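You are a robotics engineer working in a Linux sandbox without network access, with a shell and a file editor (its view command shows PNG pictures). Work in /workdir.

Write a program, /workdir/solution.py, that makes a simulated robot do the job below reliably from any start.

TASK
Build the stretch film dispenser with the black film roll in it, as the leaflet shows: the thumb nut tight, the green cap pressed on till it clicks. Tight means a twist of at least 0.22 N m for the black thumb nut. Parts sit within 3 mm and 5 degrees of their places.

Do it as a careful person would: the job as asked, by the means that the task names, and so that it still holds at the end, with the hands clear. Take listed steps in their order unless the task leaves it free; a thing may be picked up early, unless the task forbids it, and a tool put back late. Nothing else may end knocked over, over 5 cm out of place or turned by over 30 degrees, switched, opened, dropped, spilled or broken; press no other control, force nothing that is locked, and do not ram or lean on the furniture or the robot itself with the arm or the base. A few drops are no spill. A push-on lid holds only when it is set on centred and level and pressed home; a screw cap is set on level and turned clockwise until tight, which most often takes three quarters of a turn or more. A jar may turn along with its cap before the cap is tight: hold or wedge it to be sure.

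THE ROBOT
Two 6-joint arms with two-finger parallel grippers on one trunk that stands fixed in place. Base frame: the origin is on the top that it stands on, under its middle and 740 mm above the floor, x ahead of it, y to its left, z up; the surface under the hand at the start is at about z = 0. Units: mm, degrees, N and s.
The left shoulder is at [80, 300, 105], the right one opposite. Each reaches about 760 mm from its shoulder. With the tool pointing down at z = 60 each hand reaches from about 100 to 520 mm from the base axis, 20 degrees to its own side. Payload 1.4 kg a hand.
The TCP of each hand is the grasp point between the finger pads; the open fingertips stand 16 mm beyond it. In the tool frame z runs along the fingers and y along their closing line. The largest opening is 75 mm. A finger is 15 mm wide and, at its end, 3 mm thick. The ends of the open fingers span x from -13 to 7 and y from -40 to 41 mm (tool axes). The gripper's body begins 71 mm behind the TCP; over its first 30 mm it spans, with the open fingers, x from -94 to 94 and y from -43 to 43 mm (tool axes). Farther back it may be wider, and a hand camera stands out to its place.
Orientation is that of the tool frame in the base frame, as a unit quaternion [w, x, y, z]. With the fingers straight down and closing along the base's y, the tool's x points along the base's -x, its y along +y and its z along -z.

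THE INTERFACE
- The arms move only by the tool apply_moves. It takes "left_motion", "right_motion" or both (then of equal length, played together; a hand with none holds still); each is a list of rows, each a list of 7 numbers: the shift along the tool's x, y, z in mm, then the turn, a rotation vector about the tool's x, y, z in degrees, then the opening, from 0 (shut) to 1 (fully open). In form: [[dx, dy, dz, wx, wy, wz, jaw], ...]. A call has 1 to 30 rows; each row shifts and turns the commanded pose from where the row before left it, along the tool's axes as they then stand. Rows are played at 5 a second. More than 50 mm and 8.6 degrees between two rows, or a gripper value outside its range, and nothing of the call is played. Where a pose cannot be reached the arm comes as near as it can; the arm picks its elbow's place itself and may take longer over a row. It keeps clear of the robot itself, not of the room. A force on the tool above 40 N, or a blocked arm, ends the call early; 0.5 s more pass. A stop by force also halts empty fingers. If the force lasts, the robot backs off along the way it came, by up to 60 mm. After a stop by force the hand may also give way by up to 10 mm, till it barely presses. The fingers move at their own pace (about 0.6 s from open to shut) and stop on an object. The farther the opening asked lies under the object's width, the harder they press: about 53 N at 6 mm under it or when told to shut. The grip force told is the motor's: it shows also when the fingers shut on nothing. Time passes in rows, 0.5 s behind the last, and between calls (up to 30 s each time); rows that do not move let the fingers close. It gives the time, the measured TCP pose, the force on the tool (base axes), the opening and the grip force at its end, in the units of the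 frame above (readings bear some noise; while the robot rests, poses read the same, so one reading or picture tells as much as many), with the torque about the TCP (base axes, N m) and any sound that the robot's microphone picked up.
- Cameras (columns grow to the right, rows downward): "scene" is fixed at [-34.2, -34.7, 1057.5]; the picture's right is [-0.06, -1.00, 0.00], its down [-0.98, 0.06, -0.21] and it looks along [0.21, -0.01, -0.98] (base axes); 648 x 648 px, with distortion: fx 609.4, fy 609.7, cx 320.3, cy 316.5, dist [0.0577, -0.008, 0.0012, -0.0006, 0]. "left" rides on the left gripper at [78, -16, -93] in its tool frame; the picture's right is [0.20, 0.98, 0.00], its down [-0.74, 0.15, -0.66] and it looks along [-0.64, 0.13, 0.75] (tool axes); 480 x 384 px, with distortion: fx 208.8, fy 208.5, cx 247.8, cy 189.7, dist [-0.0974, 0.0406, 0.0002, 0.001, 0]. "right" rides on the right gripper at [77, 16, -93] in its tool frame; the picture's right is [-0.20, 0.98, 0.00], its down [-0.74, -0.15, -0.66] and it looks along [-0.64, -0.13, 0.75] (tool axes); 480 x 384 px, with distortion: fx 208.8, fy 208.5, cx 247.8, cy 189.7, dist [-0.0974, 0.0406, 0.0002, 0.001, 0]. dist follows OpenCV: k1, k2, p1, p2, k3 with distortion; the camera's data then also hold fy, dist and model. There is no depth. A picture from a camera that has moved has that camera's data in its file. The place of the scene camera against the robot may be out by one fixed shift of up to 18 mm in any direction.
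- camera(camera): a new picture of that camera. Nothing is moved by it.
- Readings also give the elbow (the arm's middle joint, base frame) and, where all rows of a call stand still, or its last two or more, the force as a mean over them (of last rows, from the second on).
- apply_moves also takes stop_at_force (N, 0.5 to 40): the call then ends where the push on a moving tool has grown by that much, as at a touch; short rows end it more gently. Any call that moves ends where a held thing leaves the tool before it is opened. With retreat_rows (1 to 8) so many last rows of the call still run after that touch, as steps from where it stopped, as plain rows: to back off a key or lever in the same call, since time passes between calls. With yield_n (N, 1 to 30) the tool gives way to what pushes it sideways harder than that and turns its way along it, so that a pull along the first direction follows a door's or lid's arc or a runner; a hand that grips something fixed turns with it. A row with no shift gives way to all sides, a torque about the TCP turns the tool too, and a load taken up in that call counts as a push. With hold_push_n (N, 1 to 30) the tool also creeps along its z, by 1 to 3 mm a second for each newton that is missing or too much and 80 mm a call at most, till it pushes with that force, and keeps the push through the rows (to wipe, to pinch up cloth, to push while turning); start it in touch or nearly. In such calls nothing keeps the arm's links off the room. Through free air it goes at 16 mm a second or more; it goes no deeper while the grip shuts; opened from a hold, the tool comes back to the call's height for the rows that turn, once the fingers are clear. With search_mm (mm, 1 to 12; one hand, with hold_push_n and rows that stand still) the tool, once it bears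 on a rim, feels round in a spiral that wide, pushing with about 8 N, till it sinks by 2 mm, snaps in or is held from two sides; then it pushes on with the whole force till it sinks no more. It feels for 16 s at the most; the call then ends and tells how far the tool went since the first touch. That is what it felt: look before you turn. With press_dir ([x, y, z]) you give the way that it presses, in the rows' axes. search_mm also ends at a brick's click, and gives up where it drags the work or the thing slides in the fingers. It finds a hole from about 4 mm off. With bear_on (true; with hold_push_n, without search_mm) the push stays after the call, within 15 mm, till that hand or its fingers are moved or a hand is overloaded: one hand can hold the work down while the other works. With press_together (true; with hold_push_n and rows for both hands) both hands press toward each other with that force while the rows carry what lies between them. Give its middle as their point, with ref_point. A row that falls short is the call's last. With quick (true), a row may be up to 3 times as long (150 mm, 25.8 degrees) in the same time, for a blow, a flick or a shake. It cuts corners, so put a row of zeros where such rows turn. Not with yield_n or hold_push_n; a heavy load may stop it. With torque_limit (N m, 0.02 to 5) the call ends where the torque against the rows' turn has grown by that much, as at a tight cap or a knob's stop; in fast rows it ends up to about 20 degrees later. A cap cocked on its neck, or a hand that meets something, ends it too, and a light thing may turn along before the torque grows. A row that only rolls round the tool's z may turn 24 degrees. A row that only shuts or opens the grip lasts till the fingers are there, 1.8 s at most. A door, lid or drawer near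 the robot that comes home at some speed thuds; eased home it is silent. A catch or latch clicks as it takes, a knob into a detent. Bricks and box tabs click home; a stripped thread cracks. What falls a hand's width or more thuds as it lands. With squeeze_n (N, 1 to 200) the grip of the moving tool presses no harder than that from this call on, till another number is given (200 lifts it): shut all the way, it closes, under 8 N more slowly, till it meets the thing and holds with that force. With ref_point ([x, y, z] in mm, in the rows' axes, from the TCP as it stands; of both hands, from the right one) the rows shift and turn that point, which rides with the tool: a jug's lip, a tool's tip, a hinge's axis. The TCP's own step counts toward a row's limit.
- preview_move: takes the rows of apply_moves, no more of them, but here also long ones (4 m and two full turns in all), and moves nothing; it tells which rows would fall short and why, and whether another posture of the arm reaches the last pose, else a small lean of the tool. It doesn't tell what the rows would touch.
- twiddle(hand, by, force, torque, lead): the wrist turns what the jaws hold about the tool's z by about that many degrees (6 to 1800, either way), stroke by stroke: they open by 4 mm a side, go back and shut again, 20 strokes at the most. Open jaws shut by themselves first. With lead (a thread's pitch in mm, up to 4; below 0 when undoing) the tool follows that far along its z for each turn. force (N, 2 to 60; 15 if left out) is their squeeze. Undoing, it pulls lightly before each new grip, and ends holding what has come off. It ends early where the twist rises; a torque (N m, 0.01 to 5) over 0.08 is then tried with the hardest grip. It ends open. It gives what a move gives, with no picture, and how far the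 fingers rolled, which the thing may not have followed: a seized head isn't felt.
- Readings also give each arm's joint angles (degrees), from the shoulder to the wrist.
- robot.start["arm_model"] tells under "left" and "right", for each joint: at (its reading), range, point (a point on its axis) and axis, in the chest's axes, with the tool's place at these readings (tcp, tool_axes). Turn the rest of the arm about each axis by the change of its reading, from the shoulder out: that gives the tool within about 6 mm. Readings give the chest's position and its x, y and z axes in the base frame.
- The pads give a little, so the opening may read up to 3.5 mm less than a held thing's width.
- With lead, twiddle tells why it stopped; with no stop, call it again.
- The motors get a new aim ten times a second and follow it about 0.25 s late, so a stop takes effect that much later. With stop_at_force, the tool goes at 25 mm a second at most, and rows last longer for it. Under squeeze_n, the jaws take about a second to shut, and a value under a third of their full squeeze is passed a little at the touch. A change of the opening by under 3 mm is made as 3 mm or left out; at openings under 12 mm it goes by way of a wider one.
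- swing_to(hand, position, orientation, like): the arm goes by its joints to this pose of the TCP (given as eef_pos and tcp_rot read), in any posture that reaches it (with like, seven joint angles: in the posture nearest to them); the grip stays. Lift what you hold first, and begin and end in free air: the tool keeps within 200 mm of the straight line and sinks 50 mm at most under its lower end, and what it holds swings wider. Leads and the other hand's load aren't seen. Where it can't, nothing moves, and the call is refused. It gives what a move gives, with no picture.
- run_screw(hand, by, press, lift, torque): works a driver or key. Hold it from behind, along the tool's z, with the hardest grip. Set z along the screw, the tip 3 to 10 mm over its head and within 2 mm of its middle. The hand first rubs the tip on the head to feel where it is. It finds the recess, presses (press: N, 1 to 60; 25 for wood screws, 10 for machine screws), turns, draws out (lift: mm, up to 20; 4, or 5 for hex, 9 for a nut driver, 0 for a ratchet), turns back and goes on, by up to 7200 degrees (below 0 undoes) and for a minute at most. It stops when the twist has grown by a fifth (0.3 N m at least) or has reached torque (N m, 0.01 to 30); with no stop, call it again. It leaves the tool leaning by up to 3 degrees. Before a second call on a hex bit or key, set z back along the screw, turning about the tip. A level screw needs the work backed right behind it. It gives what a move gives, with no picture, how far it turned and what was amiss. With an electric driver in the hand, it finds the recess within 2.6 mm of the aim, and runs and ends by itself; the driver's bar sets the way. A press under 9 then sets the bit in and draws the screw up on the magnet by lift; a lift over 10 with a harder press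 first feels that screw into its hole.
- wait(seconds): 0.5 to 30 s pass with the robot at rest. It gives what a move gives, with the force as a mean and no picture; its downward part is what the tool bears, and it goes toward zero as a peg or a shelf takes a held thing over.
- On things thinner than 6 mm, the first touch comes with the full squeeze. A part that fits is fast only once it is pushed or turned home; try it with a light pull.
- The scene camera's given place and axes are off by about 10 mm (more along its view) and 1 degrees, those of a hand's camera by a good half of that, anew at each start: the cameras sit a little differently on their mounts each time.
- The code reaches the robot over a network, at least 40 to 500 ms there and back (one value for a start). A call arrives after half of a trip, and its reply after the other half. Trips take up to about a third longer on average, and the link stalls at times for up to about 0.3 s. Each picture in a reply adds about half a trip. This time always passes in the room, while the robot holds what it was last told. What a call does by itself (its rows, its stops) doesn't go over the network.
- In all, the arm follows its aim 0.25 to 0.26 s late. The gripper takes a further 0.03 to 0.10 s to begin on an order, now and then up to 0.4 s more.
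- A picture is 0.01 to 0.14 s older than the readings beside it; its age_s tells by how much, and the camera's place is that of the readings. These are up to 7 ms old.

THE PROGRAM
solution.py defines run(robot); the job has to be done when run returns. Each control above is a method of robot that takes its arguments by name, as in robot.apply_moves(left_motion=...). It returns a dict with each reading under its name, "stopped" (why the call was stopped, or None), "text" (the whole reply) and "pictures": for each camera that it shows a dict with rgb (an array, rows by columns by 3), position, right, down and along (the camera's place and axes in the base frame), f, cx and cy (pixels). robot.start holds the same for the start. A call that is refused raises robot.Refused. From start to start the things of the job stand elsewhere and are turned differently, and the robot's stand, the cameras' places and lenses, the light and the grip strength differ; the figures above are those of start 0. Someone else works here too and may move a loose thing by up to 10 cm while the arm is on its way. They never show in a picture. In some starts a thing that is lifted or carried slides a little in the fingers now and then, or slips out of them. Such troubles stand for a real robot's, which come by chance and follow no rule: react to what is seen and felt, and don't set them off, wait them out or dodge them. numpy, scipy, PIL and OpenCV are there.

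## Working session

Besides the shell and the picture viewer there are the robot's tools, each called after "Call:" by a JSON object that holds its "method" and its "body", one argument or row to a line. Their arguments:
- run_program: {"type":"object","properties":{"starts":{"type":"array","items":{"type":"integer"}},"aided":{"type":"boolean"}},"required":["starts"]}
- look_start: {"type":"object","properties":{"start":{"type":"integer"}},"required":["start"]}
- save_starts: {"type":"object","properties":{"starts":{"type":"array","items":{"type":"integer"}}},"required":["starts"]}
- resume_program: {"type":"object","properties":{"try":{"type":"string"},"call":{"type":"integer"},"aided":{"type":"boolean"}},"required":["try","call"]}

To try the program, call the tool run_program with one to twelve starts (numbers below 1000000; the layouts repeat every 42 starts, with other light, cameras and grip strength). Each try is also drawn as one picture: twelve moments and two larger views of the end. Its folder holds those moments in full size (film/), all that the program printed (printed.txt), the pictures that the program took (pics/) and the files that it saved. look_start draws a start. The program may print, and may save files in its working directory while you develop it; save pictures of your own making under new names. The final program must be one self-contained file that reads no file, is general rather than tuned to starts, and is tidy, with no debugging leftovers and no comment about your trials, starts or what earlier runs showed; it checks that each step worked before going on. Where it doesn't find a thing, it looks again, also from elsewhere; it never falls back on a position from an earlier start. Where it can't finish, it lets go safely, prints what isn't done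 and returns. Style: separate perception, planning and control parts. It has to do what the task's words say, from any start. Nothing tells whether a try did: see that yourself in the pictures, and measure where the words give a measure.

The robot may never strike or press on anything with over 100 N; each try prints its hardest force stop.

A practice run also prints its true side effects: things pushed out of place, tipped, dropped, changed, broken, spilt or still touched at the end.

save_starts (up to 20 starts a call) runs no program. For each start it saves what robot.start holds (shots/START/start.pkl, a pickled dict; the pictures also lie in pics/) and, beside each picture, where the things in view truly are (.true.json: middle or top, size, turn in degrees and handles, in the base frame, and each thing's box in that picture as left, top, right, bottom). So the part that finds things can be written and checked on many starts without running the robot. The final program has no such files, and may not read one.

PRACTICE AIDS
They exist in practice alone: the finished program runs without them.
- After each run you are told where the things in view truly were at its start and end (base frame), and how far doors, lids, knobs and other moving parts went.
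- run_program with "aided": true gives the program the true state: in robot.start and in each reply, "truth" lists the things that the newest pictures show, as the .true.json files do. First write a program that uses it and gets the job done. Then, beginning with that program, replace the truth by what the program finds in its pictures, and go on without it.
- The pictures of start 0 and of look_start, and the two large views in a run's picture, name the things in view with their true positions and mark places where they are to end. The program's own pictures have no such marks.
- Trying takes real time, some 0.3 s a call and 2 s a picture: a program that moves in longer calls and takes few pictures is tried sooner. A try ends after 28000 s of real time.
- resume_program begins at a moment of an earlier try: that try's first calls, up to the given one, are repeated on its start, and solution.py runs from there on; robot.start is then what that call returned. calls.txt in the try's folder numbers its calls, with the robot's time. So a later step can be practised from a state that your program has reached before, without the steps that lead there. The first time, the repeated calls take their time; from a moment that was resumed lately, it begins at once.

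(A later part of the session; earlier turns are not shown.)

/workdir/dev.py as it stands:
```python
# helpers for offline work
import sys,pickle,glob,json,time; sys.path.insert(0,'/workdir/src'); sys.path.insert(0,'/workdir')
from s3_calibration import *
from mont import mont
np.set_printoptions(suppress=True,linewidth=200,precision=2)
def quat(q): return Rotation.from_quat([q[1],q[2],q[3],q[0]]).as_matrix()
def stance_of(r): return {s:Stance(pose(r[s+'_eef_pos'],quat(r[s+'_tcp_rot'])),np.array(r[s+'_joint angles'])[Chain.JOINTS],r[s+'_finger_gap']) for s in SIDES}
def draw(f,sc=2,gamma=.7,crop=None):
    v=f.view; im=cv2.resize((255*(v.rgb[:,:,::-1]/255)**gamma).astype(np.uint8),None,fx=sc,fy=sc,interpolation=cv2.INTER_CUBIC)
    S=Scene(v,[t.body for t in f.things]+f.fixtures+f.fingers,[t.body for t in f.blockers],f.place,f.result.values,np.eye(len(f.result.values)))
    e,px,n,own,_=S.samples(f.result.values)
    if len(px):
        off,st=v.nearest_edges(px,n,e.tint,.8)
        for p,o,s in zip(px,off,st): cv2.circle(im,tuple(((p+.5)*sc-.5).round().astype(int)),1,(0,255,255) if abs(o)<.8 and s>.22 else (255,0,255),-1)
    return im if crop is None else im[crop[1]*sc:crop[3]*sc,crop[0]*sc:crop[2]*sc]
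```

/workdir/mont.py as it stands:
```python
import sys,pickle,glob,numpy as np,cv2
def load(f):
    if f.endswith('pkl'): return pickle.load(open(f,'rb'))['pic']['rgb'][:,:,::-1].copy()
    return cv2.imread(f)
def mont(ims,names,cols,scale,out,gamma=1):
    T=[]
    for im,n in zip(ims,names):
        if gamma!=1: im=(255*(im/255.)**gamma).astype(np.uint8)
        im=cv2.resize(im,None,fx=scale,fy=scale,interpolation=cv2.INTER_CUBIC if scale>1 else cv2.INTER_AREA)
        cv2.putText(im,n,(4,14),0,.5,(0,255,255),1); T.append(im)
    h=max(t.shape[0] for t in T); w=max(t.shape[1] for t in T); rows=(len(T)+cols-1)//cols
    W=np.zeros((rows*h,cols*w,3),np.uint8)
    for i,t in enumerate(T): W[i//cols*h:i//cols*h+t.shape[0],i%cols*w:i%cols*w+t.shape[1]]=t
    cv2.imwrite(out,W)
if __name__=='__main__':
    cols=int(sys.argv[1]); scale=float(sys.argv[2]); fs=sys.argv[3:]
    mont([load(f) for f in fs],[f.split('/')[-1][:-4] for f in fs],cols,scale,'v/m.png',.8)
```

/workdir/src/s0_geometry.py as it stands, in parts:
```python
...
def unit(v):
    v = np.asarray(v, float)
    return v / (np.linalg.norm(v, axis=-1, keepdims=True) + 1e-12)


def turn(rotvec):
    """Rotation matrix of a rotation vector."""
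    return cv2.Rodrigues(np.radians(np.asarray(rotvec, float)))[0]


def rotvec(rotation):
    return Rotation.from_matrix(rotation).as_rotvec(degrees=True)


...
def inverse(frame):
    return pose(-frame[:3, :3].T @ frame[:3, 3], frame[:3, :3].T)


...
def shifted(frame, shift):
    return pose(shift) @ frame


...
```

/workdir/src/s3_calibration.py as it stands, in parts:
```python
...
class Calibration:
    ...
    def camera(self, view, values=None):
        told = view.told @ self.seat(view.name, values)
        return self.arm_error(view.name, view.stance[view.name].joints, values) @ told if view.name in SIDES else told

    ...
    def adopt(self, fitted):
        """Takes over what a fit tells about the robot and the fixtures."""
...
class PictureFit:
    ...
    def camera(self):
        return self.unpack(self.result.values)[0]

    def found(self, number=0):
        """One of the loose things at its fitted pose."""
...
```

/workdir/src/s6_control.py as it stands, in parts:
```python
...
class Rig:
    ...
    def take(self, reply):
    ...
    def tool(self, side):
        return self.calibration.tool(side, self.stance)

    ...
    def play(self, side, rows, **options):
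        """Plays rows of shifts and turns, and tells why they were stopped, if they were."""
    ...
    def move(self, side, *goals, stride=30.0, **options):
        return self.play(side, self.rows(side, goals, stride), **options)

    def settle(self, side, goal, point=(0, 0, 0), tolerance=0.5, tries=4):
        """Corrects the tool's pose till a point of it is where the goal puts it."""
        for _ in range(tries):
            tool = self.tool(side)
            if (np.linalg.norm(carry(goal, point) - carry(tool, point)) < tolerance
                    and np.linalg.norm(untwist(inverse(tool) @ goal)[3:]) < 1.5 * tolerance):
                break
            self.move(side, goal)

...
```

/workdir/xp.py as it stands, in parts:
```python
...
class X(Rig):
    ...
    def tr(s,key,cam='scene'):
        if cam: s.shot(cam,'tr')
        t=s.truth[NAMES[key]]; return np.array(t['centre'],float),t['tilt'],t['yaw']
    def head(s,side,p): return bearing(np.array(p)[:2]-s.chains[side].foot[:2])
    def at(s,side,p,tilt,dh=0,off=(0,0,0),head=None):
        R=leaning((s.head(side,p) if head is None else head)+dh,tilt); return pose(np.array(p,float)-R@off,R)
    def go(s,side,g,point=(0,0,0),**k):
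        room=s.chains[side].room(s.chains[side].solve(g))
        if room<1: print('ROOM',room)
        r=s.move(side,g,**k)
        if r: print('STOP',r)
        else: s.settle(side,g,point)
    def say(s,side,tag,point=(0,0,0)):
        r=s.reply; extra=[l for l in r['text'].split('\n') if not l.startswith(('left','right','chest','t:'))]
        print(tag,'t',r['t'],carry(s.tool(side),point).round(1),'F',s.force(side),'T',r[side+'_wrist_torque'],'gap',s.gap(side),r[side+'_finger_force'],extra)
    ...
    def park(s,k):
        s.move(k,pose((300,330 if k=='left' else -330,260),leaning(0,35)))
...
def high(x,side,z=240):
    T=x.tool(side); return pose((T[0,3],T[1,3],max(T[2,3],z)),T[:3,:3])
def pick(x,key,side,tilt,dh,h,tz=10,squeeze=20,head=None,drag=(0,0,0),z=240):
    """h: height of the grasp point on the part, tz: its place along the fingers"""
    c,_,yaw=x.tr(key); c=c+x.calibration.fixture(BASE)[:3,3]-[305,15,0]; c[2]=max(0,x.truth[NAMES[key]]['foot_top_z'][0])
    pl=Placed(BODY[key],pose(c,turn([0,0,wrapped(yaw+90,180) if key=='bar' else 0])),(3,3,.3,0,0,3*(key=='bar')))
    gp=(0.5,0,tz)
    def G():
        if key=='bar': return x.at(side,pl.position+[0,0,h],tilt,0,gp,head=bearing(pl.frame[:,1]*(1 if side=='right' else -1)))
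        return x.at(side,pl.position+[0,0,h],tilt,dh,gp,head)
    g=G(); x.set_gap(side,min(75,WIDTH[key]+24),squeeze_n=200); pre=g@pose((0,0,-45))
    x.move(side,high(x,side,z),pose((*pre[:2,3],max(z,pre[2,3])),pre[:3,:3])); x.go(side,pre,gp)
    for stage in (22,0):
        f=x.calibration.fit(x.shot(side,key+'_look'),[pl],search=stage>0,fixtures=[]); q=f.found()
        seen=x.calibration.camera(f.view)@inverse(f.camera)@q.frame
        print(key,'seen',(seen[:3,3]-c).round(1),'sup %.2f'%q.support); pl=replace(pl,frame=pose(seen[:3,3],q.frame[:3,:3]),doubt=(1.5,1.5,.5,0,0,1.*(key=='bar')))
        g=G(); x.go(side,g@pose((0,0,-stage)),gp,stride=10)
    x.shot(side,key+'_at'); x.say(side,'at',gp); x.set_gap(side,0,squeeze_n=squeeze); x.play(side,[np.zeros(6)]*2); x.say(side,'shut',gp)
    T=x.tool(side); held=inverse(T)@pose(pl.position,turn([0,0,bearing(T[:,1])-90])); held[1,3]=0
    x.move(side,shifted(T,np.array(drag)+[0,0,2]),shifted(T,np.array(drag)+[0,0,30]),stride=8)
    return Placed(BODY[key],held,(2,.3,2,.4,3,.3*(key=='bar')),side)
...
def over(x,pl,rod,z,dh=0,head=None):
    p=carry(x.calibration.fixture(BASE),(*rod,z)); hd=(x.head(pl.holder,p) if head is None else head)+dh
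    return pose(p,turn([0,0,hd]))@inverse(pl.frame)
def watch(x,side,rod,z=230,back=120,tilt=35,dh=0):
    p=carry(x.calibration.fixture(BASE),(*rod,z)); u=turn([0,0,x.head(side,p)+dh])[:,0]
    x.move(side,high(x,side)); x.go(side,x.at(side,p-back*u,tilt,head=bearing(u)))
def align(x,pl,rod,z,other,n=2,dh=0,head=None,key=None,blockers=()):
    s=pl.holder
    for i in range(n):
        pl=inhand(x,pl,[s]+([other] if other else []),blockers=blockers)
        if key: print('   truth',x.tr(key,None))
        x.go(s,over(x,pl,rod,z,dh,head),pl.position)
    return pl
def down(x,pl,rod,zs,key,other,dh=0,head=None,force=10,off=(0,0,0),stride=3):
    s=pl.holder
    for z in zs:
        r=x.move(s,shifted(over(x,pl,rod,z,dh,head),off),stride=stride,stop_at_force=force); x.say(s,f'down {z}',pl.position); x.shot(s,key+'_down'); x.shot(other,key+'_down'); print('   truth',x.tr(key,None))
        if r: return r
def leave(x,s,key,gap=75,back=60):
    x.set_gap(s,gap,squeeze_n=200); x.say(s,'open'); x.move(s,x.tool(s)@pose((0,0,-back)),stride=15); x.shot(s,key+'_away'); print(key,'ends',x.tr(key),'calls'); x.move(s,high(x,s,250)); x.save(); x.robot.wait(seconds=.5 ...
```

Call:
{"method": "run_program", "body": {
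  "starts": [0],
  "aided": true
}}

```text
start 0: the program ran to its end; ended at 179 s after 174 calls; force stops 0; side effects: none; picture: runs/011_start0/film.png
truly, at the start (base frame, mm): cork brake disc middle [169.0, -22.0, 5.0], turned 90.0 degrees; yellow core plug middle [457.0, 14.0, 14.0], turned 161.0 degrees; black film roll middle [224.0, 171.0, 53.0], turned 63.0 degrees; red core plug middle [495.0, -272.0, 18.0], turned -116.0 degrees; white guide roller middle [388.0, -245.0, 69.0], turned -90.0 degrees; bridge bar middle [334.0, -193.0, 23.0], turned -91.0 degrees; brass collar middle [68.0, -56.0, 6.0], turned 101.0 degrees; black thumb nut middle [195.0, 4.0, 11.0], turned -48.0 degrees; green end cap middle [389.0, 57.0, 9.0], turned 179.0 degrees; amber shade middle [395.0, 290.0, 43.0], turned 90.0 degrees; amber shade middle [445.0, 370.0, 43.0], turned 90.0 degrees; amber shade middle [345.0, 370.0, 43.0], turned 90.0 degrees; silver knob middle [280.0, 300.0, 9.0], turned 90.0 degrees; silver knob middle [260.0, 370.0, 9.0], turned 90.0 degrees; brass sleeve middle [435.0, 485.0, 15.0], turned 90.0 degrees; brass sleeve middle [435.0, 570.0, 15.0], turned 90.0 degrees
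truly, at the end (base frame, mm): cork brake disc middle [305.0, 58.0, 23.0], turned 97.0 degrees; yellow core plug middle [306.0, 58.0, 42.0], turned 152.0 degrees; black film roll middle [224.0, 171.0, 53.0], turned 63.0 degrees; red core plug middle [495.0, -272.0, 18.0], turned -116.0 degrees; white guide roller middle [388.0, -245.0, 69.0], turned -90.0 degrees; bridge bar middle [334.0, -193.0, 23.0], turned -91.0 degrees; brass collar middle [68.0, -56.0, 6.0], turned 101.0 degrees; black thumb nut middle [188.0, -2.0, 10.0], turned -52.0 degrees; green end cap middle [389.0, 57.0, 9.0], turned 179.0 degrees; dispenser base middle [305.0, 15.0, 98.0], turned -90.0 degrees; amber shade middle [395.0, 290.0, 43.0], turned 90.0 degrees; silver knob middle [280.0, 300.0, 9.0], turned 90.0 degrees; amber shade middle [345.0, 370.0, 43.0], turned 90.0 degrees; leaflet middle [635.0, 56.0, 133.0], turned -82.0 degrees; amber shade middle [445.0, 370.0, 43.0], turned 90.0 degrees
7.,  60., 208.]), 1, 99.0)
   right moved [ 1.01 -0.03 -0.65  0.12 -0.12  0.  ] sup [0.8  0.95 0.  ] in base [  1.25  45.02 203.6 ] axis [-0.3 -0.6]
   left moved [-0.97 -0.02  0.48  0.06  0.49  0.  ] sup [0.52 0.83 0.87] in base [  0.68  43.62 204.22] axis [-0.  -0.2]
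   truth (array([305.,  59., 207.]), 0, 99.0)
down 188 t 100.3 [306.6  60.5 197.2] F [ 0.  -0.7 -1.8] T [0.03, 0.03, 0.0] gap 51.4 35.9 ["stopped in row 3 (right hand): the force on the tool changed by as much as was asked; the commanded pose now lies on the row's line, as far along as the tool got"]
   truth (array([304.,  57., 201.]), 1, 99.0)
open t 101.8 [302.   55.2 217.5] F [ 0.6  0.8 -0.3] T [-0.02, 0.0, 0.01] gap 75.0 0.0 ['heard: thud']
cork ends (array([305.,  58.,  23.]), 0, 97.0) calls
yellow seen [ 1.2 -1.4  1.9] sup 0.68
yellow seen [ 0.7 -1.6  2.1] sup 0.58
at t 128.6 [460.8  15.    9.3] F [-0.1 -0.1  6.2] T [0.23, -0.03, 0.1] gap 74.9 0.0 []
shut t 131.4 [465.1  10.3   9.9] F [-0.7  1.5  2.8] T [0.16, 0.15, -0.02] gap 55.2 36.5 []
   left moved [ 4.75  0.14 -0.6  -0.12 -0.56 -0.  ] sup [0.63 0.94 0.91] in base [  3.21  40.28 205.74] axis [-0.6  0.3]
   right moved [-0.07 -0.02  1.19  0.17 -0.48 -0.  ] sup [0.45 0.89 1.  ] in base [  3.34  40.11 207.02] axis [-1.1  0.6]
   truth (array([308.,  55., 217.]), 1, 152.0)
   left moved [ 0.06 -0.06  0.65  0.05  1.69  0.  ] sup [0.56 0.93 0.91] in base [ -0.22  43.34 202.25] axis [ 1.2 -1.1]
   right moved [ 0.19 -0.    1.03  0.07 -1.65 -0.  ] sup [0.46 0.9  1.  ] in base [ -0.02  42.73 203.43] axis [-0.1  0.1]
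   truth (array([305.,  58., 213.]), 0, 152.0)
OFFSET 4
down 186 t 160.4 [311.2  61.2 199.8] F [-1.8  0.6 -2.3] T [-0.03, -0.09, -0.01] gap 55.2 35.8 ["stopped in row 8 (left hand): the force on the tool changed by as much as was asked; the commanded pose now lies on the row's line, as far along as the tool got"]
   truth (array([309.,  60., 210.]), 4, 152.0)
OFFSET 3
down 186 t 165.1 [308.8  61.6 199.4] F [-0.3  0.7  5.3] T [0.12, 0.1, 0.0] gap 55.2 36.3 []
   truth (array([306.,  61., 210.]), 4, 152.0)
down 160 t 169.1 [307.   58.8 150.2] F [ 0.1 -2.6  1.2] T [0.02, 0.05, -0.04] gap 55.2 36.2 []
   truth (array([305.,  58., 161.]), 0, 152.0)
down 112 t 172.8 [307.6  58.2 111.9] F [ 4.4 -4.3  2.6] T [0.04, 0.04, -0.04] gap 55.2 35.9 []
   truth (array([305.,  58., 122.]), 1, 152.0)
open t 174.3 [303.5  61.4 129. ] F [ 0.9 -1.2  0.1] T [-0.09, 0.01, 0.03] gap 75.0 0.1 []
yellow ends (array([306.,  58.,  42.]), 0, 152.0) calls
```

```bash
cd /workdir; head -n 28 runs/011_start0/printed.txt | tail -n 20; grep wait runs/011_start0/calls.txt
```

```text
cork seen [-1.   4.2  4.1] sup 0.80
cork seen [-3.9  3.1  5.1] sup 0.71
at t 70.7 [165.8 -16.4  12.5] F [-4.4 -3.4  8.6] T [-0.13, -0.14, -0.18] gap 74.9 0.1 []
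shut t 73.6 [166.5 -15.   12.8] F [-2.1 -4.6  8.3] T [0.17, 0.18, 0.03] gap 51.4 36.4 []
   right moved [ 2.14 -0.32 -0.75  0.37 -0.35  0.  ] sup [0.76 0.96 0.  ] in base [  1.68  45.56 205.14] axis [-0.2 -0.4]
   left moved [-0.02 -0.04  0.1   0.07  0.37  0.  ] sup [0.47 0.85 0.87] in base [  1.37  45.07 205.37] axis [ 0.  -0.2]
   truth (array([307.,  60., 208.]), 1, 99.0)
   right moved [ 1.01 -0.03 -0.65  0.12 -0.12  0.  ] sup [0.8  0.95 0.  ] in base [  1.25  45.02 203.6 ] axis [-0.3 -0.6]
   left moved [-0.97 -0.02  0.48  0.06  0.49  0.  ] sup [0.52 0.83 0.87] in base [  0.68  43.62 204.22] axis [-0.  -0.2]
   truth (array([305.,  59., 207.]), 0, 99.0)
down 188 t 100.3 [306.6  60.5 197.2] F [ 0.  -0.7 -1.8] T [0.03, 0.03, 0.0] gap 51.4 35.9 ["stopped in row 3 (right hand): the force on the tool changed by as much as was asked; the commanded pose now lies on the row's line, as far along as the tool got"]
   truth (array([304.,  57., 201.]), 1, 99.0)
open t 101.8 [302.   55.2 217.5] F [ 0.6  0.8 -0.3] T [-0.02, 0.0, 0.01] gap 75.0 0.0 ['heard: thud']
cork ends (array([305.,  58.,  23.]), 0, 97.0) calls
yellow seen [ 1.2 -1.4  1.9] sup 0.68
yellow seen [ 0.7 -1.6  2.1] sup 0.58
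at t 128.6 [460.8  15.    9.3] F [-0.1 -0.1  6.2] T [0.23, -0.03, 0.1] gap 74.9 0.0 []
shut t 131.4 [465.1  10.3   9.9] F [-0.7  1.5  2.8] T [0.16, 0.15, -0.02] gap 55.2 36.5 []
   left moved [ 4.75  0.14 -0.6  -0.12 -0.56 -0.  ] sup [0.63 0.94 0.91] in base [  3.21  40.28 205.74] axis [-0.6  0.3]
   right moved [-0.07 -0.02  1.19  0.17 -0.48 -0.  ] sup [0.45 0.89 1.  ] in base [  3.34  40.11 207.02] axis [-1.1  0.6]
104 105.8 s wait
174 178.8 s wait
```

```bash
cd /workdir; cp runs/011_start0/cal.pkl cal_a.pkl; cat > solution.py <<'E'
import sys; sys.path.insert(0,'/workdir')
from xp import *
def run(robot):
    x=X(robot,'/workdir/cal_a.pkl'); x.park('right'); s='left'
    g=x.at(s,(305,58,235),30); rng=np.random.default_rng(0); x.move(s,high(x,s,260))
    err=lambda g:(lambda T:np.r_[T[:3,3]-g[:3,3],rotvec(T[:3,:3]@g[:3,:3].T)])(x.tool(s))
    for d in ([30,0,10],[0,30,10],[-30,0,10],[0,-30,10],[0,0,30]):
        x.move(s,shifted(g,d)); out=[]
        for i in range(5): x.move(s,g); out.append(err(g))
        print(d); print(np.array(out).T.round(1)[:3].tolist(),np.abs(np.array(out)[:,3:]).max(1).round(1))
        for k in (1,2,3):
            T=x.tool(s); x.move(s,shifted(T,[0,0,-4]),stride=2); print('   down',(x.tool(s)[:3,3]-T[:3,3]).round(1),end='')
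        print()
    # raw steps, no feedback
    for ax in range(3):
        out=[]; T0=x.stance[s].frame
        for st in [1]*6+[-1]*10+[1]*6:
            v=np.zeros(3); v[ax]=st; u=turn([0,0,x.head(s,(305,58))])@v; x.play(s,[np.r_[T0[:3,:3].T@u,0,0,0]]); out.append((turn([0,0,-x.head(s,(305,58))])@(x.stance[s].frame[:3,3]-T0[:3,3]))[ax])
        print(ax,np.round(out,1).tolist())
    x.robot.wait(seconds=3); T0=x.stance[s].frame; x.take(x.robot.wait(seconds=3)); print(x.stance[s].frame[:3,3]-T0[:3,3])
E
```

```text
(no output)
```

Call:
{"method": "resume_program", "body": {
  "try": "011_start0",
  "call": 174,
  "aided": true
}}

```text
start 0: the program ran to its end; ended at 292 s after 115 calls; force stops 0; side effects: none; picture: runs/012_start0/film.png
truly, at the start (base frame, mm): cork brake disc middle [169.0, -22.0, 5.0], turned 90.0 degrees; yellow core plug middle [457.0, 14.0, 14.0], turned 161.0 degrees; black film roll middle [224.0, 171.0, 53.0], turned 63.0 degrees; red core plug middle [495.0, -272.0, 18.0], turned -116.0 degrees; white guide roller middle [388.0, -245.0, 69.0], turned -90.0 degrees; bridge bar middle [334.0, -193.0, 23.0], turned -91.0 degrees; brass collar middle [68.0, -56.0, 6.0], turned 101.0 degrees; black thumb nut middle [195.0, 4.0, 11.0], turned -48.0 degrees; green end cap middle [389.0, 57.0, 9.0], turned 179.0 degrees; amber shade middle [395.0, 290.0, 43.0], turned 90.0 degrees; amber shade middle [445.0, 370.0, 43.0], turned 90.0 degrees; amber shade middle [345.0, 370.0, 43.0], turned 90.0 degrees; silver knob middle [280.0, 300.0, 9.0], turned 90.0 degrees; silver knob middle [260.0, 370.0, 9.0], turned 90.0 degrees; brass sleeve middle [435.0, 485.0, 15.0], turned 90.0 degrees; brass sleeve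 middle [435.0, 570.0, 15.0], turned 90.0 degrees
truly, at the end (base frame, mm): yellow core plug middle [306.0, 58.0, 42.0], turned 152.0 degrees; black film roll middle [224.0, 171.0, 53.0], turned 63.0 degrees; red core plug middle [495.0, -272.0, 18.0], turned -116.0 degrees; white guide roller middle [388.0, -245.0, 69.0], turned -90.0 degrees; bridge bar middle [334.0, -193.0, 23.0], turned -91.0 degrees; brass collar middle [68.0, -56.0, 6.0], turned 101.0 degrees; black thumb nut middle [188.0, -2.0, 10.0], turned -52.0 degrees; green end cap middle [389.0, 57.0, 9.0], turned 179.0 degrees; dispenser base middle [305.0, 15.0, 98.0], turned -90.0 degrees; amber shade middle [395.0, 290.0, 43.0], turned 90.0 degrees; silver knob middle [280.0, 300.0, 9.0], turned 90.0 degrees; leaflet middle [635.0, 56.0, 133.0], turned -82.0 degrees; amber shade middle [345.0, 370.0, 43.0], turned 90.0 degrees; blue plug middle [367.0, -595.0, 7.0], turned -90.0 degrees; amber shade middle [445.0, 370.0, 43.0], turned 90.0 degrees; spares carton middle [670.0, -425.0, 55.0], turned 93.0 degrees
[30, 0, 10]
[[1.4, -0.1, 0.4, -0.4, 0.4], [0.7, -1.0, 0.3, -0.3, 0.7], [0.4, -0.9, 0.4, 0.6, 0.6]] [0.3 0.3 0.3 0.3 0.4]
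   down [-0.  -0.2 -4.8]   down [ 0.3 -0.4 -4.6]   down [ 0.   0.2 -3.2]
[0, 30, 10]
[[-0.5, -0.6, 0.1, 0.1, 1.2], [4.8, -0.7, -0.9, -1.2, -0.7], [2.4, 0.3, 0.4, 0.2, 0.4]] [0.2 0.2 0.1 0.3 0.3]
   down [-0.2  0.4 -4.6]   down [ 0.  -0.8 -3.6]   down [ 0.3  0.1 -4.1]
[-30, 0, 10]
[[-3.3, 1.2, 1.1, 1.4, 0.4], [0.8, -0.1, -0.1, -0.7, -0.2], [2.5, 0.3, 0.4, 0.9, 0.2]] [0.2 0.3 0.3 0.4 0.1]
   down [-0.3  0.1 -5.2]   down [ 0.6  0.2 -2.9]   down [-0.4  0.4 -4.6]
[0, -30, 10]
[[-1.3, -0.5, 0.6, 0.2, 0.6], [-1.8, 0.1, 0.8, -0.6, 0.8], [1.7, 0.3, 0.1, 0.1, -0.5]] [0.5 0.1 0.2 0.3 0.1]
   down [ 0.8 -0.7 -0.9]   down [-0.2 -0.5 -5.9]   down [ 0.2  0.4 -3.4]
[0, 0, 30]
[[1.6, -0.7, 0.1, 0.1, 0.1], [-0.6, 0.3, 0.0, -0.2, -0.2], [-0.1, 0.8, 0.7, -0.8, -0.8]] [0.3 0.2 0.1 0.1 0.1]
   down [ 1.2 -0.5 -2.1]   down [-1.  -0.2 -5.6]   down [-0.3 -0.  -2.9]
0 [-0.1, -0.1, 1.3, 1.3, 3.0, 5.5, 5.4, 5.4, 4.6, 4.0, 1.5, 1.3, 0.3, -1.1, -1.8, -3.4, -3.2, -3.1, -1.8, -1.9, -0.4, -0.4]
1 [0.7, 0.6, 2.6, 4.2, 4.9, 5.9, 5.2, 4.9, 4.1, 2.7, 1.0, 0.8, -0.3, -1.5, -2.6, -3.5, -2.4, -2.6, -1.9, -0.7, 0.7, 1.9]
2 [0.0, 1.4, 2.9, 2.9, 3.8, 4.1, 4.1, 4.2, 2.8, 2.5, 0.0, -1.2, -1.1, -2.5, -4.3, -5.4, -5.4, -5.3, -3.6, -2.5, -0.8, 0.6]
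[ 0.1 -0.1  0.3]
```

```bash
cd /workdir; python3 - <<'E'
s=open('xp.py').read()
s=s.replace("q=f.found()\n        seen=x.calibration.camera(f.view)@inverse(f.camera)@q.frame","q=f.found(); x.calibration.adopt(f)\n        seen=x.calibration.camera(f.view)@inverse(f.camera)@q.frame")
s=s.replace("gp=(0.5,0,tz)","gp=(0.5 if tz<15 else 2.5,0,tz)")
s=s.replace("def settle_","def settle__")
open('xp.py','w').write(s)
E
sed -i 's/tolerance=0.5, tries=4/tolerance=0.8, tries=3/' src/s6_control.py
cat > solution.py <<'E'
import sys; sys.path.insert(0,'/workdir')
from xp import *
def run(robot):
    x=X(robot,'/workdir/cal_a.pkl'); x.park('right')
    s,o='left','right'; pl=pick(x,'roll',s,38,40,90,tz=6,squeeze=30)
    x.move(s,high(x,s,305)); x.go(s,over(x,pl,SPINDLE,206)); watch(x,o,SPINDLE,back=140)
    pl=align(x,pl,SPINDLE,203,o,key='roll')
    down(x,pl,SPINDLE,(150,66),'roll',o,force=25,stride=8); pl=align(x,pl,SPINDLE,62,o,n=1,key='roll'); down(x,pl,SPINDLE,(48,34),'roll',o,force=25); leave(x,s,'roll',back=70); x.park(s)
    s,o='right','left'; pl=pick(x,'red',s,25,35,24,tz=10,squeeze=40)
    x.move(s,high(x,s,255)); x.go(s,over(x,pl,SPINDLE,206)); watch(x,o,SPINDLE)
    pl=align(x,pl,SPINDLE,202,o,key='red'); u=unit(x.tool(s)[:3,2]*[1,1,0])
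    x.go(s,shifted(over(x,pl,SPINDLE,199),3.5*u),pl.position); print(x.tr('red',o))
    x.play(s,[np.zeros(6)]*5,hold_push_n=6,search_mm=5,press_dir=list(-x.tool(s)[2,:3])); x.say(s,'search',pl.position); print(x.tr('red',o))
    down(x,pl,SPINDLE,(150,135,119),'red',o,force=25); leave(x,s,'red')
    pl=pick(x,'roller',s,35,0,75,tz=6,squeeze=40)
    x.move(s,high(x,s,290)); x.go(s,over(x,pl,POST,192)); watch(x,o,POST,z=250,back=170,dh=30)
    pl=align(x,pl,POST,187,o,key='roller')
    down(x,pl,POST,(172,150,100,60,37),'roller',o,force=25,stride=5); leave(x,s,'roller',gap=45)
E
```

```text
(no output)
```

Call:
{"method": "resume_program", "body": {
  "try": "011_start0",
  "call": 174,
  "aided": true
}}

```text
start 0: the program ran to its end; ended at 380 s after 182 calls; force stops 0; side effects: none; picture: runs/013_start0/film.png
truly, at the start (base frame, mm): cork brake disc middle [169.0, -22.0, 5.0], turned 90.0 degrees; yellow core plug middle [457.0, 14.0, 14.0], turned 161.0 degrees; black film roll middle [224.0, 171.0, 53.0], turned 63.0 degrees; red core plug middle [495.0, -272.0, 18.0], turned -116.0 degrees; white guide roller middle [388.0, -245.0, 69.0], turned -90.0 degrees; bridge bar middle [334.0, -193.0, 23.0], turned -91.0 degrees; brass collar middle [68.0, -56.0, 6.0], turned 101.0 degrees; black thumb nut middle [195.0, 4.0, 11.0], turned -48.0 degrees; green end cap middle [389.0, 57.0, 9.0], turned 179.0 degrees; amber shade middle [395.0, 290.0, 43.0], turned 90.0 degrees; amber shade middle [445.0, 370.0, 43.0], turned 90.0 degrees; amber shade middle [345.0, 370.0, 43.0], turned 90.0 degrees; silver knob middle [280.0, 300.0, 9.0], turned 90.0 degrees; silver knob middle [260.0, 370.0, 9.0], turned 90.0 degrees; brass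 sleeve middle [435.0, 485.0, 15.0], turned 90.0 degrees; brass sleeve middle [435.0, 570.0, 15.0], turned 90.0 degrees
truly, at the end (base frame, mm): cork brake disc middle [355.0, 18.0, 23.0], turned 98.0 degrees; yellow core plug middle [355.0, 18.0, 42.0], turned 156.0 degrees; black film roll middle [355.0, 18.0, 90.0], turned 27.0 degrees; red core plug middle [344.0, 133.0, 24.0], turned -161.0 degrees; white guide roller middle [306.0, -29.0, 79.0], turned -52.0 degrees; bridge bar middle [334.0, -193.0, 23.0], turned -91.0 degrees; brass collar middle [68.0, -56.0, 6.0], turned 101.0 degrees; black thumb nut middle [188.0, -2.0, 10.0], turned -52.0 degrees; green end cap middle [369.0, -172.0, 17.0], turned 122.0 degrees; dispenser base middle [356.0, -25.0, 98.0], turned -89.0 degrees; silver knob middle [280.0, 300.0, 9.0], turned 90.0 degrees; leaflet middle [635.0, 56.0, 133.0], turned -82.0 degrees; amber shade middle [395.0, 290.0, 43.0], turned 90.0 degrees; silver knob middle [260.0, 370.0, 9.0], turned 90.0 degrees; amber shade middle [345.0, 370.0, 43.0], turned 90.0 degrees
1
(array([309.,  64., 214.]), 2, -100.0)
search t 302.6 [310.8  67.5 198. ] F [-1.8  0.5 10.6] T [-0.14, 0.13, -0.06] gap 56.6 36.4 ['the right tool went since the first touch: [1.6, 1.2, -0.4]']
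(array([310.,  65., 214.]), 2, -100.0)
down 150 t 307.0 [325.7  79.9 146.4] F [-2.2 -1.8  2.1] T [0.01, -0.05, -0.07] gap 56.5 35.9 []
   truth (array([325.,  76., 166.]), 62, -91.0)
down 135 t 310.1 [323.1  81.  146.4] F [5.1 8.1 8.3] T [-0.07, 0.02, -0.03] gap 56.5 35.7 []
   truth (array([325.,  76., 166.]), 61, -92.0)
down 119 t 313.9 [322.7  81.4 145.3] F [ 8.4 10.  13.2] T [-0.12, 0.11, -0.03] gap 56.4 35.7 []
   truth (array([325.,  76., 166.]), 60, -93.0)
open t 315.6 [277.6  18.3 126.3] F [ 0.9 -0.4  1.2] T [0.12, 0.1, 0.02] gap 74.9 0.0 ['heard: thud']
red ends (array([349., 133.,  24.]), 56, -155.0) calls
roller seen [ 1.8 -1.3 -1.1] sup 0.91
roller seen [ 1.4 -1.7 -0.1] sup 0.93
at t 335.6 [ 390.2 -243.8   81.5] F [ 1.7  0.9 -2.1] T [-0.03, -0.08, -0.04] gap 49.9 0.1 []
shut t 338.8 [ 389.1 -243.6   81.4] F [-0.7  0.2 -0.3] T [0.03, -0.08, -0.02] gap 24.9 35.8 []
   right moved [-4.   -0.46 -0.35  0.04  1.6   0.  ] sup [0.96 0.21 0.  ] in base [ -4.43 -43.44 190.14] axis [1.7 1.1]
   left moved [ 4.48  0.02  0.56  0.03 -1.11  0.  ] sup [0.7  0.12 0.82] in base [  0.56 -41.29 190.59] axis [0.7 0.4]
   truth (array([303., -28., 249.]), 1, -51.0)
   right moved [ 0.18 -0.16  0.29 -0.08  0.33 -0.  ] sup [0.89 0.22 0.  ] in base [ -1.08 -42.13 187.72] axis [0.1 0.1]
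   left moved [ 4.75 -0.01  0.64  0.06 -2.02  0.  ] sup [0.6  0.11 0.8 ] in base [  3.36 -39.33 188.51] axis [-1.3 -1.4]
   truth (array([305., -28., 247.]), 1, -52.0)
down 172 t 363.5 [305.5 -25.3 171.3] F [1.6 2.9 3.2] T [-0.04, 0.04, -0.01] gap 24.9 35.8 []
   truth (array([304., -28., 230.]), 1, -52.0)
down 150 t 365.6 [305.3 -25.7 149.9] F [0.7 2.1 3.4] T [-0.07, 0.07, 0.0] gap 24.9 35.9 []
   truth (array([304., -29., 209.]), 1, -52.0)
down 100 t 368.7 [305.9 -24.9 100.8] F [-1.5 -1.1 -2.4] T [-0.01, -0.02, 0.0] gap 24.9 35.7 []
   truth (array([305., -28., 160.]), 1, -52.0)
down 60 t 371.6 [305.3 -25.9  60.4] F [2.1 1.2 2.2] T [-0.1, 0.07, -0.01] gap 24.9 35.4 []
   truth (array([305., -30., 119.]), 1, -52.0)
down 37 t 373.8 [305.3 -25.   39.5] F [-0.2  0.9  1.7] T [-0.05, 0.01, 0.02] gap 24.9 35.8 []
   truth (array([305., -30.,  98.]), 2, -52.0)
open t 375.4 [302.7 -27.5 118.1] F [0.2 0.1 1. ] T [-0.09, 0.05, 0.03] gap 44.9 0.1 []
roller ends (array([306., -29.,  79.]), 0, -52.0) calls
```

```bash
cd /workdir; head -n 32 runs/013_start0/printed.txt; grep wait runs/013_start0/calls.txt
```

```text
roll seen [0.5 1.9 2.8] sup 0.88
roll seen [-0.6  1.5  3.1] sup 0.77
at t 196.2 [225.2 174.9  92.6] F [-0.3 -0.9 -1.2] T [-0.02, -0.02, 0.04] gap 75.0 0.2 []
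shut t 199.3 [225.8 174.9  93.7] F [-1.  -0.7 -0.3] T [0.02, -0.05, 0.01] gap 55.2 31.4 []
   left moved [-0.96  0.07 -0.16 -0.1   0.32  0.  ] sup [0.74 0.94 0.84] in base [ -0.66  42.79 206.13] axis [ 0.2 -0.3]
   right moved [ 0.41  0.03  0.46 -0.07 -0.02  0.  ] sup [0.81 0.81 1.  ] in base [  0.44  43.42 206.45] axis [ 0.2 -0.1]
   truth (array([305.,  57., 256.]), 0, 16.0)
   left moved [-0.27  0.04  0.42 -0.03  0.39  0.  ] sup [0.76 0.92 0.84] in base [ -0.28  42.28 203.19] axis [ 0.4 -0.4]
   right moved [ 0.7   0.03 -0.11 -0.05 -0.54 -0.  ] sup [0.77 0.81 1.  ] in base [  0.86  42.44 203.16] axis [0.1 0.1]
   truth (array([305.,  57., 253.]), 0, 16.0)
down 150 t 220.5 [305.8  61.5 149.9] F [ 1.  -1.1  1.6] T [0.04, 0.07, 0.0] gap 55.2 31.6 []
   truth (array([305.,  57., 199.]), 1, 16.0)
down 66 t 225.0 [306.4  61.9  67.9] F [ 1.  -0.9  0. ] T [0.03, 0.07, -0.01] gap 55.2 31.3 []
   truth (array([306.,  59., 117.]), 0, 16.0)
   left moved [-2.41 -0.16  0.97 -0.29  4.15  0.  ] sup [0.65 0.83 0.93] in base [-1.13 45.61 66.97] axis [ 3.2 -3. ]
   right moved [ 2.01  0.14 -1.78  0.09 -4.67 -0.  ] sup [0.57 0.82 1.  ] in base [ 0.5  43.48 66.09] axis [-0.2  0.2]
   truth (array([306.,  59., 117.]), 0, 16.0)
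down 48 t 230.6 [304.4  62.7  50.5] F [ 1.1 -0.4  0.5] T [0.02, 0.07, -0.02] gap 55.2 31.0 []
   truth (array([303.,  61.,  99.]), 5, 16.0)
down 34 t 233.2 [309.7  56.   42.5] F [ 2.5 -0.6  5.5] T [0.18, 0.26, -0.11] gap 55.1 31.1 []
   truth (array([305.,  58.,  91.]), 2, 16.0)
open t 234.7 [303.   64.1 134. ] F [ 0.  -0.1  1.3] T [-0.03, 0.1, 0.01] gap 75.0 0.1 []
roll ends (array([306.,  57.,  90.]), 0, 16.0) calls
red seen [-1.5 -1.7 -3.3] sup 0.76
red seen [-1.4 -0.5 -3.5] sup 0.70
at t 256.6 [ 494.6 -268.5   19.9] F [-0.7  0.6  0. ] T [0.01, 0.04, 0.01] gap 75.0 0.0 []
shut t 259.3 [ 495.5 -267.9   19. ] F [-1.3  0.   0.3] T [0.0, -0.04, 0.0] gap 56.6 37.4 []
ROOM -1.0602281174984114
   right moved [-1.34 -0.05  2.3  -0.1  -1.59 -0.  ] sup [0.71 0.49 0.  ] in base [ -0.3   44.08 206.09] axis [-0.9 -0.9]
   left moved [ 2.8  -0.02 -2.71 -0.17  2.48  0.  ] sup [0.61 0.65 0.87] in base [  1.06  45.15 203.49] axis [0.4 1.2]
   truth (array([306.,  60., 220.]), 2, -100.0)
ROOM -3.9382954261264445
104 105.8 s wait
174 178.8 s wait
233 239.3 s wait
292 319.6 s wait
356 379.8 s wait
```

```bash
cd /workdir; ls runs/013_start0/d | tr '\n' ' '; python3 mont.py 4 1 $(ls runs/013_start0/d/* | sed -n '17,19p;23,24p;27,28p;33,37p')
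```

```text
000_s_tr.pkl 001_l_roll_look.pkl 002_l_roll_look.pkl 003_l_roll_at.pkl 004_l_roll.pkl 005_r_roll.pkl 006_l_roll.pkl 007_r_roll.pkl 008_l_roll_down.pkl 009_r_roll_down.pkl 010_l_roll_down.pkl 011_r_roll_down.pkl 012_l_roll.pkl 013_r_roll.pkl 014_l_roll_down.pkl 015_r_roll_down.pkl 016_l_roll_down.pkl 017_r_roll_down.pkl 018_l_roll_away.pkl 019_s_tr.pkl 020_s_tr.pkl 021_r_red_look.pkl 022_r_red_look.pkl 023_r_red_at.pkl 024_r_plug.pkl 025_l_plug.pkl 026_r_plug.pkl 027_l_plug.pkl 028_l_tr.pkl 029_l_tr.pkl 030_r_red_down.pkl 031_l_red_down.pkl 032_r_red_down.pkl 033_l_red_down.pkl 034_r_red_down.pkl 035_l_red_down.pkl 036_r_red_away.pkl 037_s_tr.pkl 038_s_tr.pkl 039_r_roller_look.pkl 040_r_roller_look.pkl 041_r_roller_at.pkl 042_r_roller.pkl 043_l_roller.pkl 044_r_roller.pkl 045_l_roller.pkl 046_r_roller_down.pkl 047_l_roller_down.pkl 048_r_roller_down.pkl 049_l_roller_down.pkl 050_r_roller_down.pkl 051_l_roller_down.pkl 052_r_roller_down.pkl 053_l_roller_down.pkl 054_r_roller_down.pkl 055_l_roller_down.pkl 056_r_roller_away.pkl 057_s_tr.pkl 
```

View /workdir/runs/013_start0/film.png

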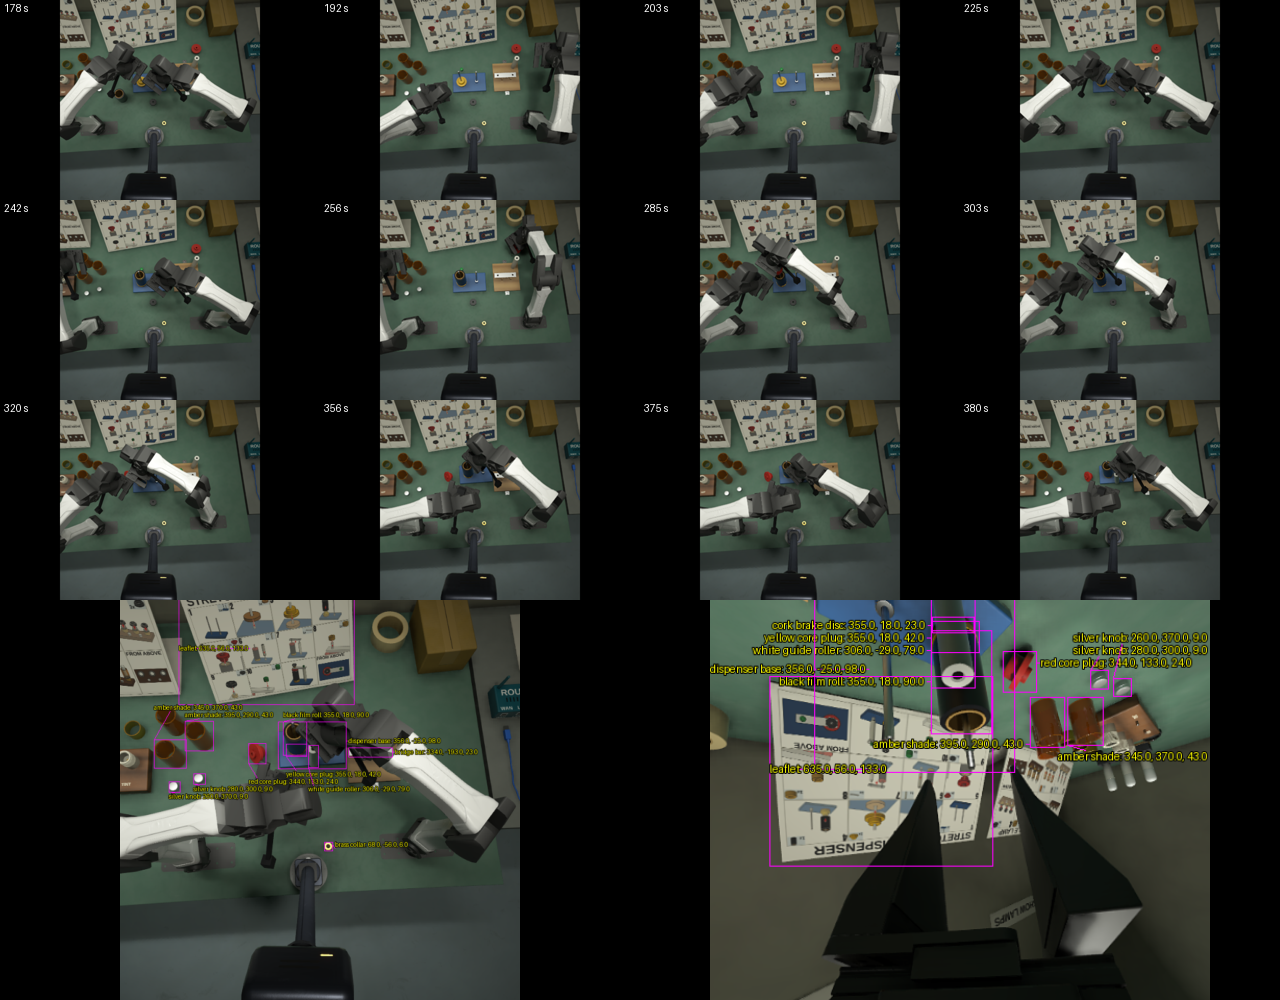

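```bash
cd /workdir; python3 - <<'E'
import pickle,glob
for f in sorted(glob.glob('runs/013_start0/d/*'))[24:46]:
    d=pickle.load(open(f,'rb')); T={t['name']:t for t in d['truth']}
    print(f[-22:],[(k[:6],T[k]['centre'],T[k]['tilt']) for k in('dispenser base','black film roll','green end cap') if k in T])
E
python3 mont.py 4 1 runs/013_start0/d/0{04,05,12,13,24,25,30,31,34,35,36,43}*
```

```text
tart0/d/024_r_plug.pkl [('dispen', [305.0, 15.0, 98.0], 0), ('black ', [306.0, 57.0, 90.0], 0), ('green ', [389.0, 57.0, 9.0], 0)]
tart0/d/025_l_plug.pkl [('dispen', [305.0, 15.0, 98.0], 0), ('black ', [306.0, 57.0, 90.0], 0), ('green ', [389.0, 57.0, 9.0], 0)]
tart0/d/026_r_plug.pkl [('dispen', [305.0, 15.0, 98.0], 0), ('black ', [306.0, 57.0, 90.0], 0), ('green ', [389.0, 57.0, 9.0], 0)]
tart0/d/027_l_plug.pkl [('dispen', [305.0, 15.0, 98.0], 0), ('black ', [306.0, 57.0, 90.0], 0), ('green ', [389.0, 57.0, 9.0], 0)]
_start0/d/028_l_tr.pkl [('dispen', [305.0, 15.0, 98.0], 0), ('black ', [306.0, 57.0, 90.0], 0), ('green ', [389.0, 57.0, 9.0], 0)]
_start0/d/029_l_tr.pkl [('dispen', [305.0, 15.0, 98.0], 0), ('black ', [306.0, 57.0, 90.0], 0), ('green ', [389.0, 57.0, 9.0], 0)]
0/d/030_r_red_down.pkl [('dispen', [305.0, 15.0, 98.0], 0), ('black ', [306.0, 57.0, 90.0], 0), ('green ', [389.0, 57.0, 9.0], 0)]
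0/d/031_l_red_down.pkl [('dispen', [305.0, 15.0, 98.0], 0), ('black ', [306.0, 57.0, 90.0], 0), ('green ', [389.0, 57.0, 9.0], 0)]
0/d/032_r_red_down.pkl [('dispen', [305.0, 15.0, 98.0], 0), ('black ', [307.0, 57.0, 90.0], 0), ('green ', [389.0, 57.0, 9.0], 0)]
0/d/033_l_red_down.pkl [('dispen', [305.0, 15.0, 98.0], 0), ('black ', [306.0, 57.0, 90.0], 0), ('green ', [389.0, 57.0, 9.0], 0)]
0/d/034_r_red_down.pkl [('dispen', [305.0, 15.0, 98.0], 0), ('black ', [307.0, 57.0, 90.0], 0), ('green ', [389.0, 57.0, 9.0], 0)]
0/d/035_l_red_down.pkl [('dispen', [305.0, 15.0, 98.0], 0), ('black ', [307.0, 57.0, 90.0], 0), ('green ', [389.0, 57.0, 9.0], 0)]
0/d/036_r_red_away.pkl [('dispen', [305.0, 15.0, 98.0], 0), ('black ', [306.0, 57.0, 90.0], 0), ('green ', [369.0, -172.0, 17.0], 87)]
_start0/d/037_s_tr.pkl [('dispen', [305.0, 15.0, 98.0], 0), ('black ', [306.0, 57.0, 90.0], 0), ('green ', [369.0, -172.0, 17.0], 87)]
_start0/d/038_s_tr.pkl [('dispen', [305.0, 15.0, 98.0], 0), ('black ', [306.0, 57.0, 90.0], 0), ('green ', [369.0, -172.0, 17.0], 87)]
/039_r_roller_look.pkl [('dispen', [356.0, -25.0, 98.0], 0), ('black ', [355.0, 18.0, 90.0], 0), ('green ', [369.0, -172.0, 17.0], 87)]
/040_r_roller_look.pkl [('dispen', [356.0, -25.0, 98.0], 0), ('black ', [355.0, 18.0, 90.0], 0), ('green ', [369.0, -172.0, 17.0], 87)]
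/d/041_r_roller_at.pkl [('dispen', [356.0, -25.0, 98.0], 0), ('black ', [355.0, 18.0, 90.0], 0), ('green ', [369.0, -172.0, 17.0], 87)]
rt0/d/042_r_roller.pkl [('dispen', [356.0, -25.0, 98.0], 0), ('black ', [355.0, 18.0, 90.0], 0), ('green ', [369.0, -172.0, 17.0], 87)]
rt0/d/043_l_roller.pkl [('dispen', [356.0, -25.0, 98.0], 0), ('black ', [355.0, 18.0, 90.0], 0), ('green ', [369.0, -172.0, 17.0], 87)]
rt0/d/044_r_roller.pkl [('dispen', [356.0, -25.0, 98.0], 0), ('black ', [355.0, 18.0, 90.0], 0), ('green ', [369.0, -172.0, 17.0], 87)]
rt0/d/045_l_roller.pkl [('dispen', [356.0, -25.0, 98.0], 0), ('black ', [355.0, 18.0, 90.0], 0), ('green ', [369.0, -172.0, 17.0], 87)]
```

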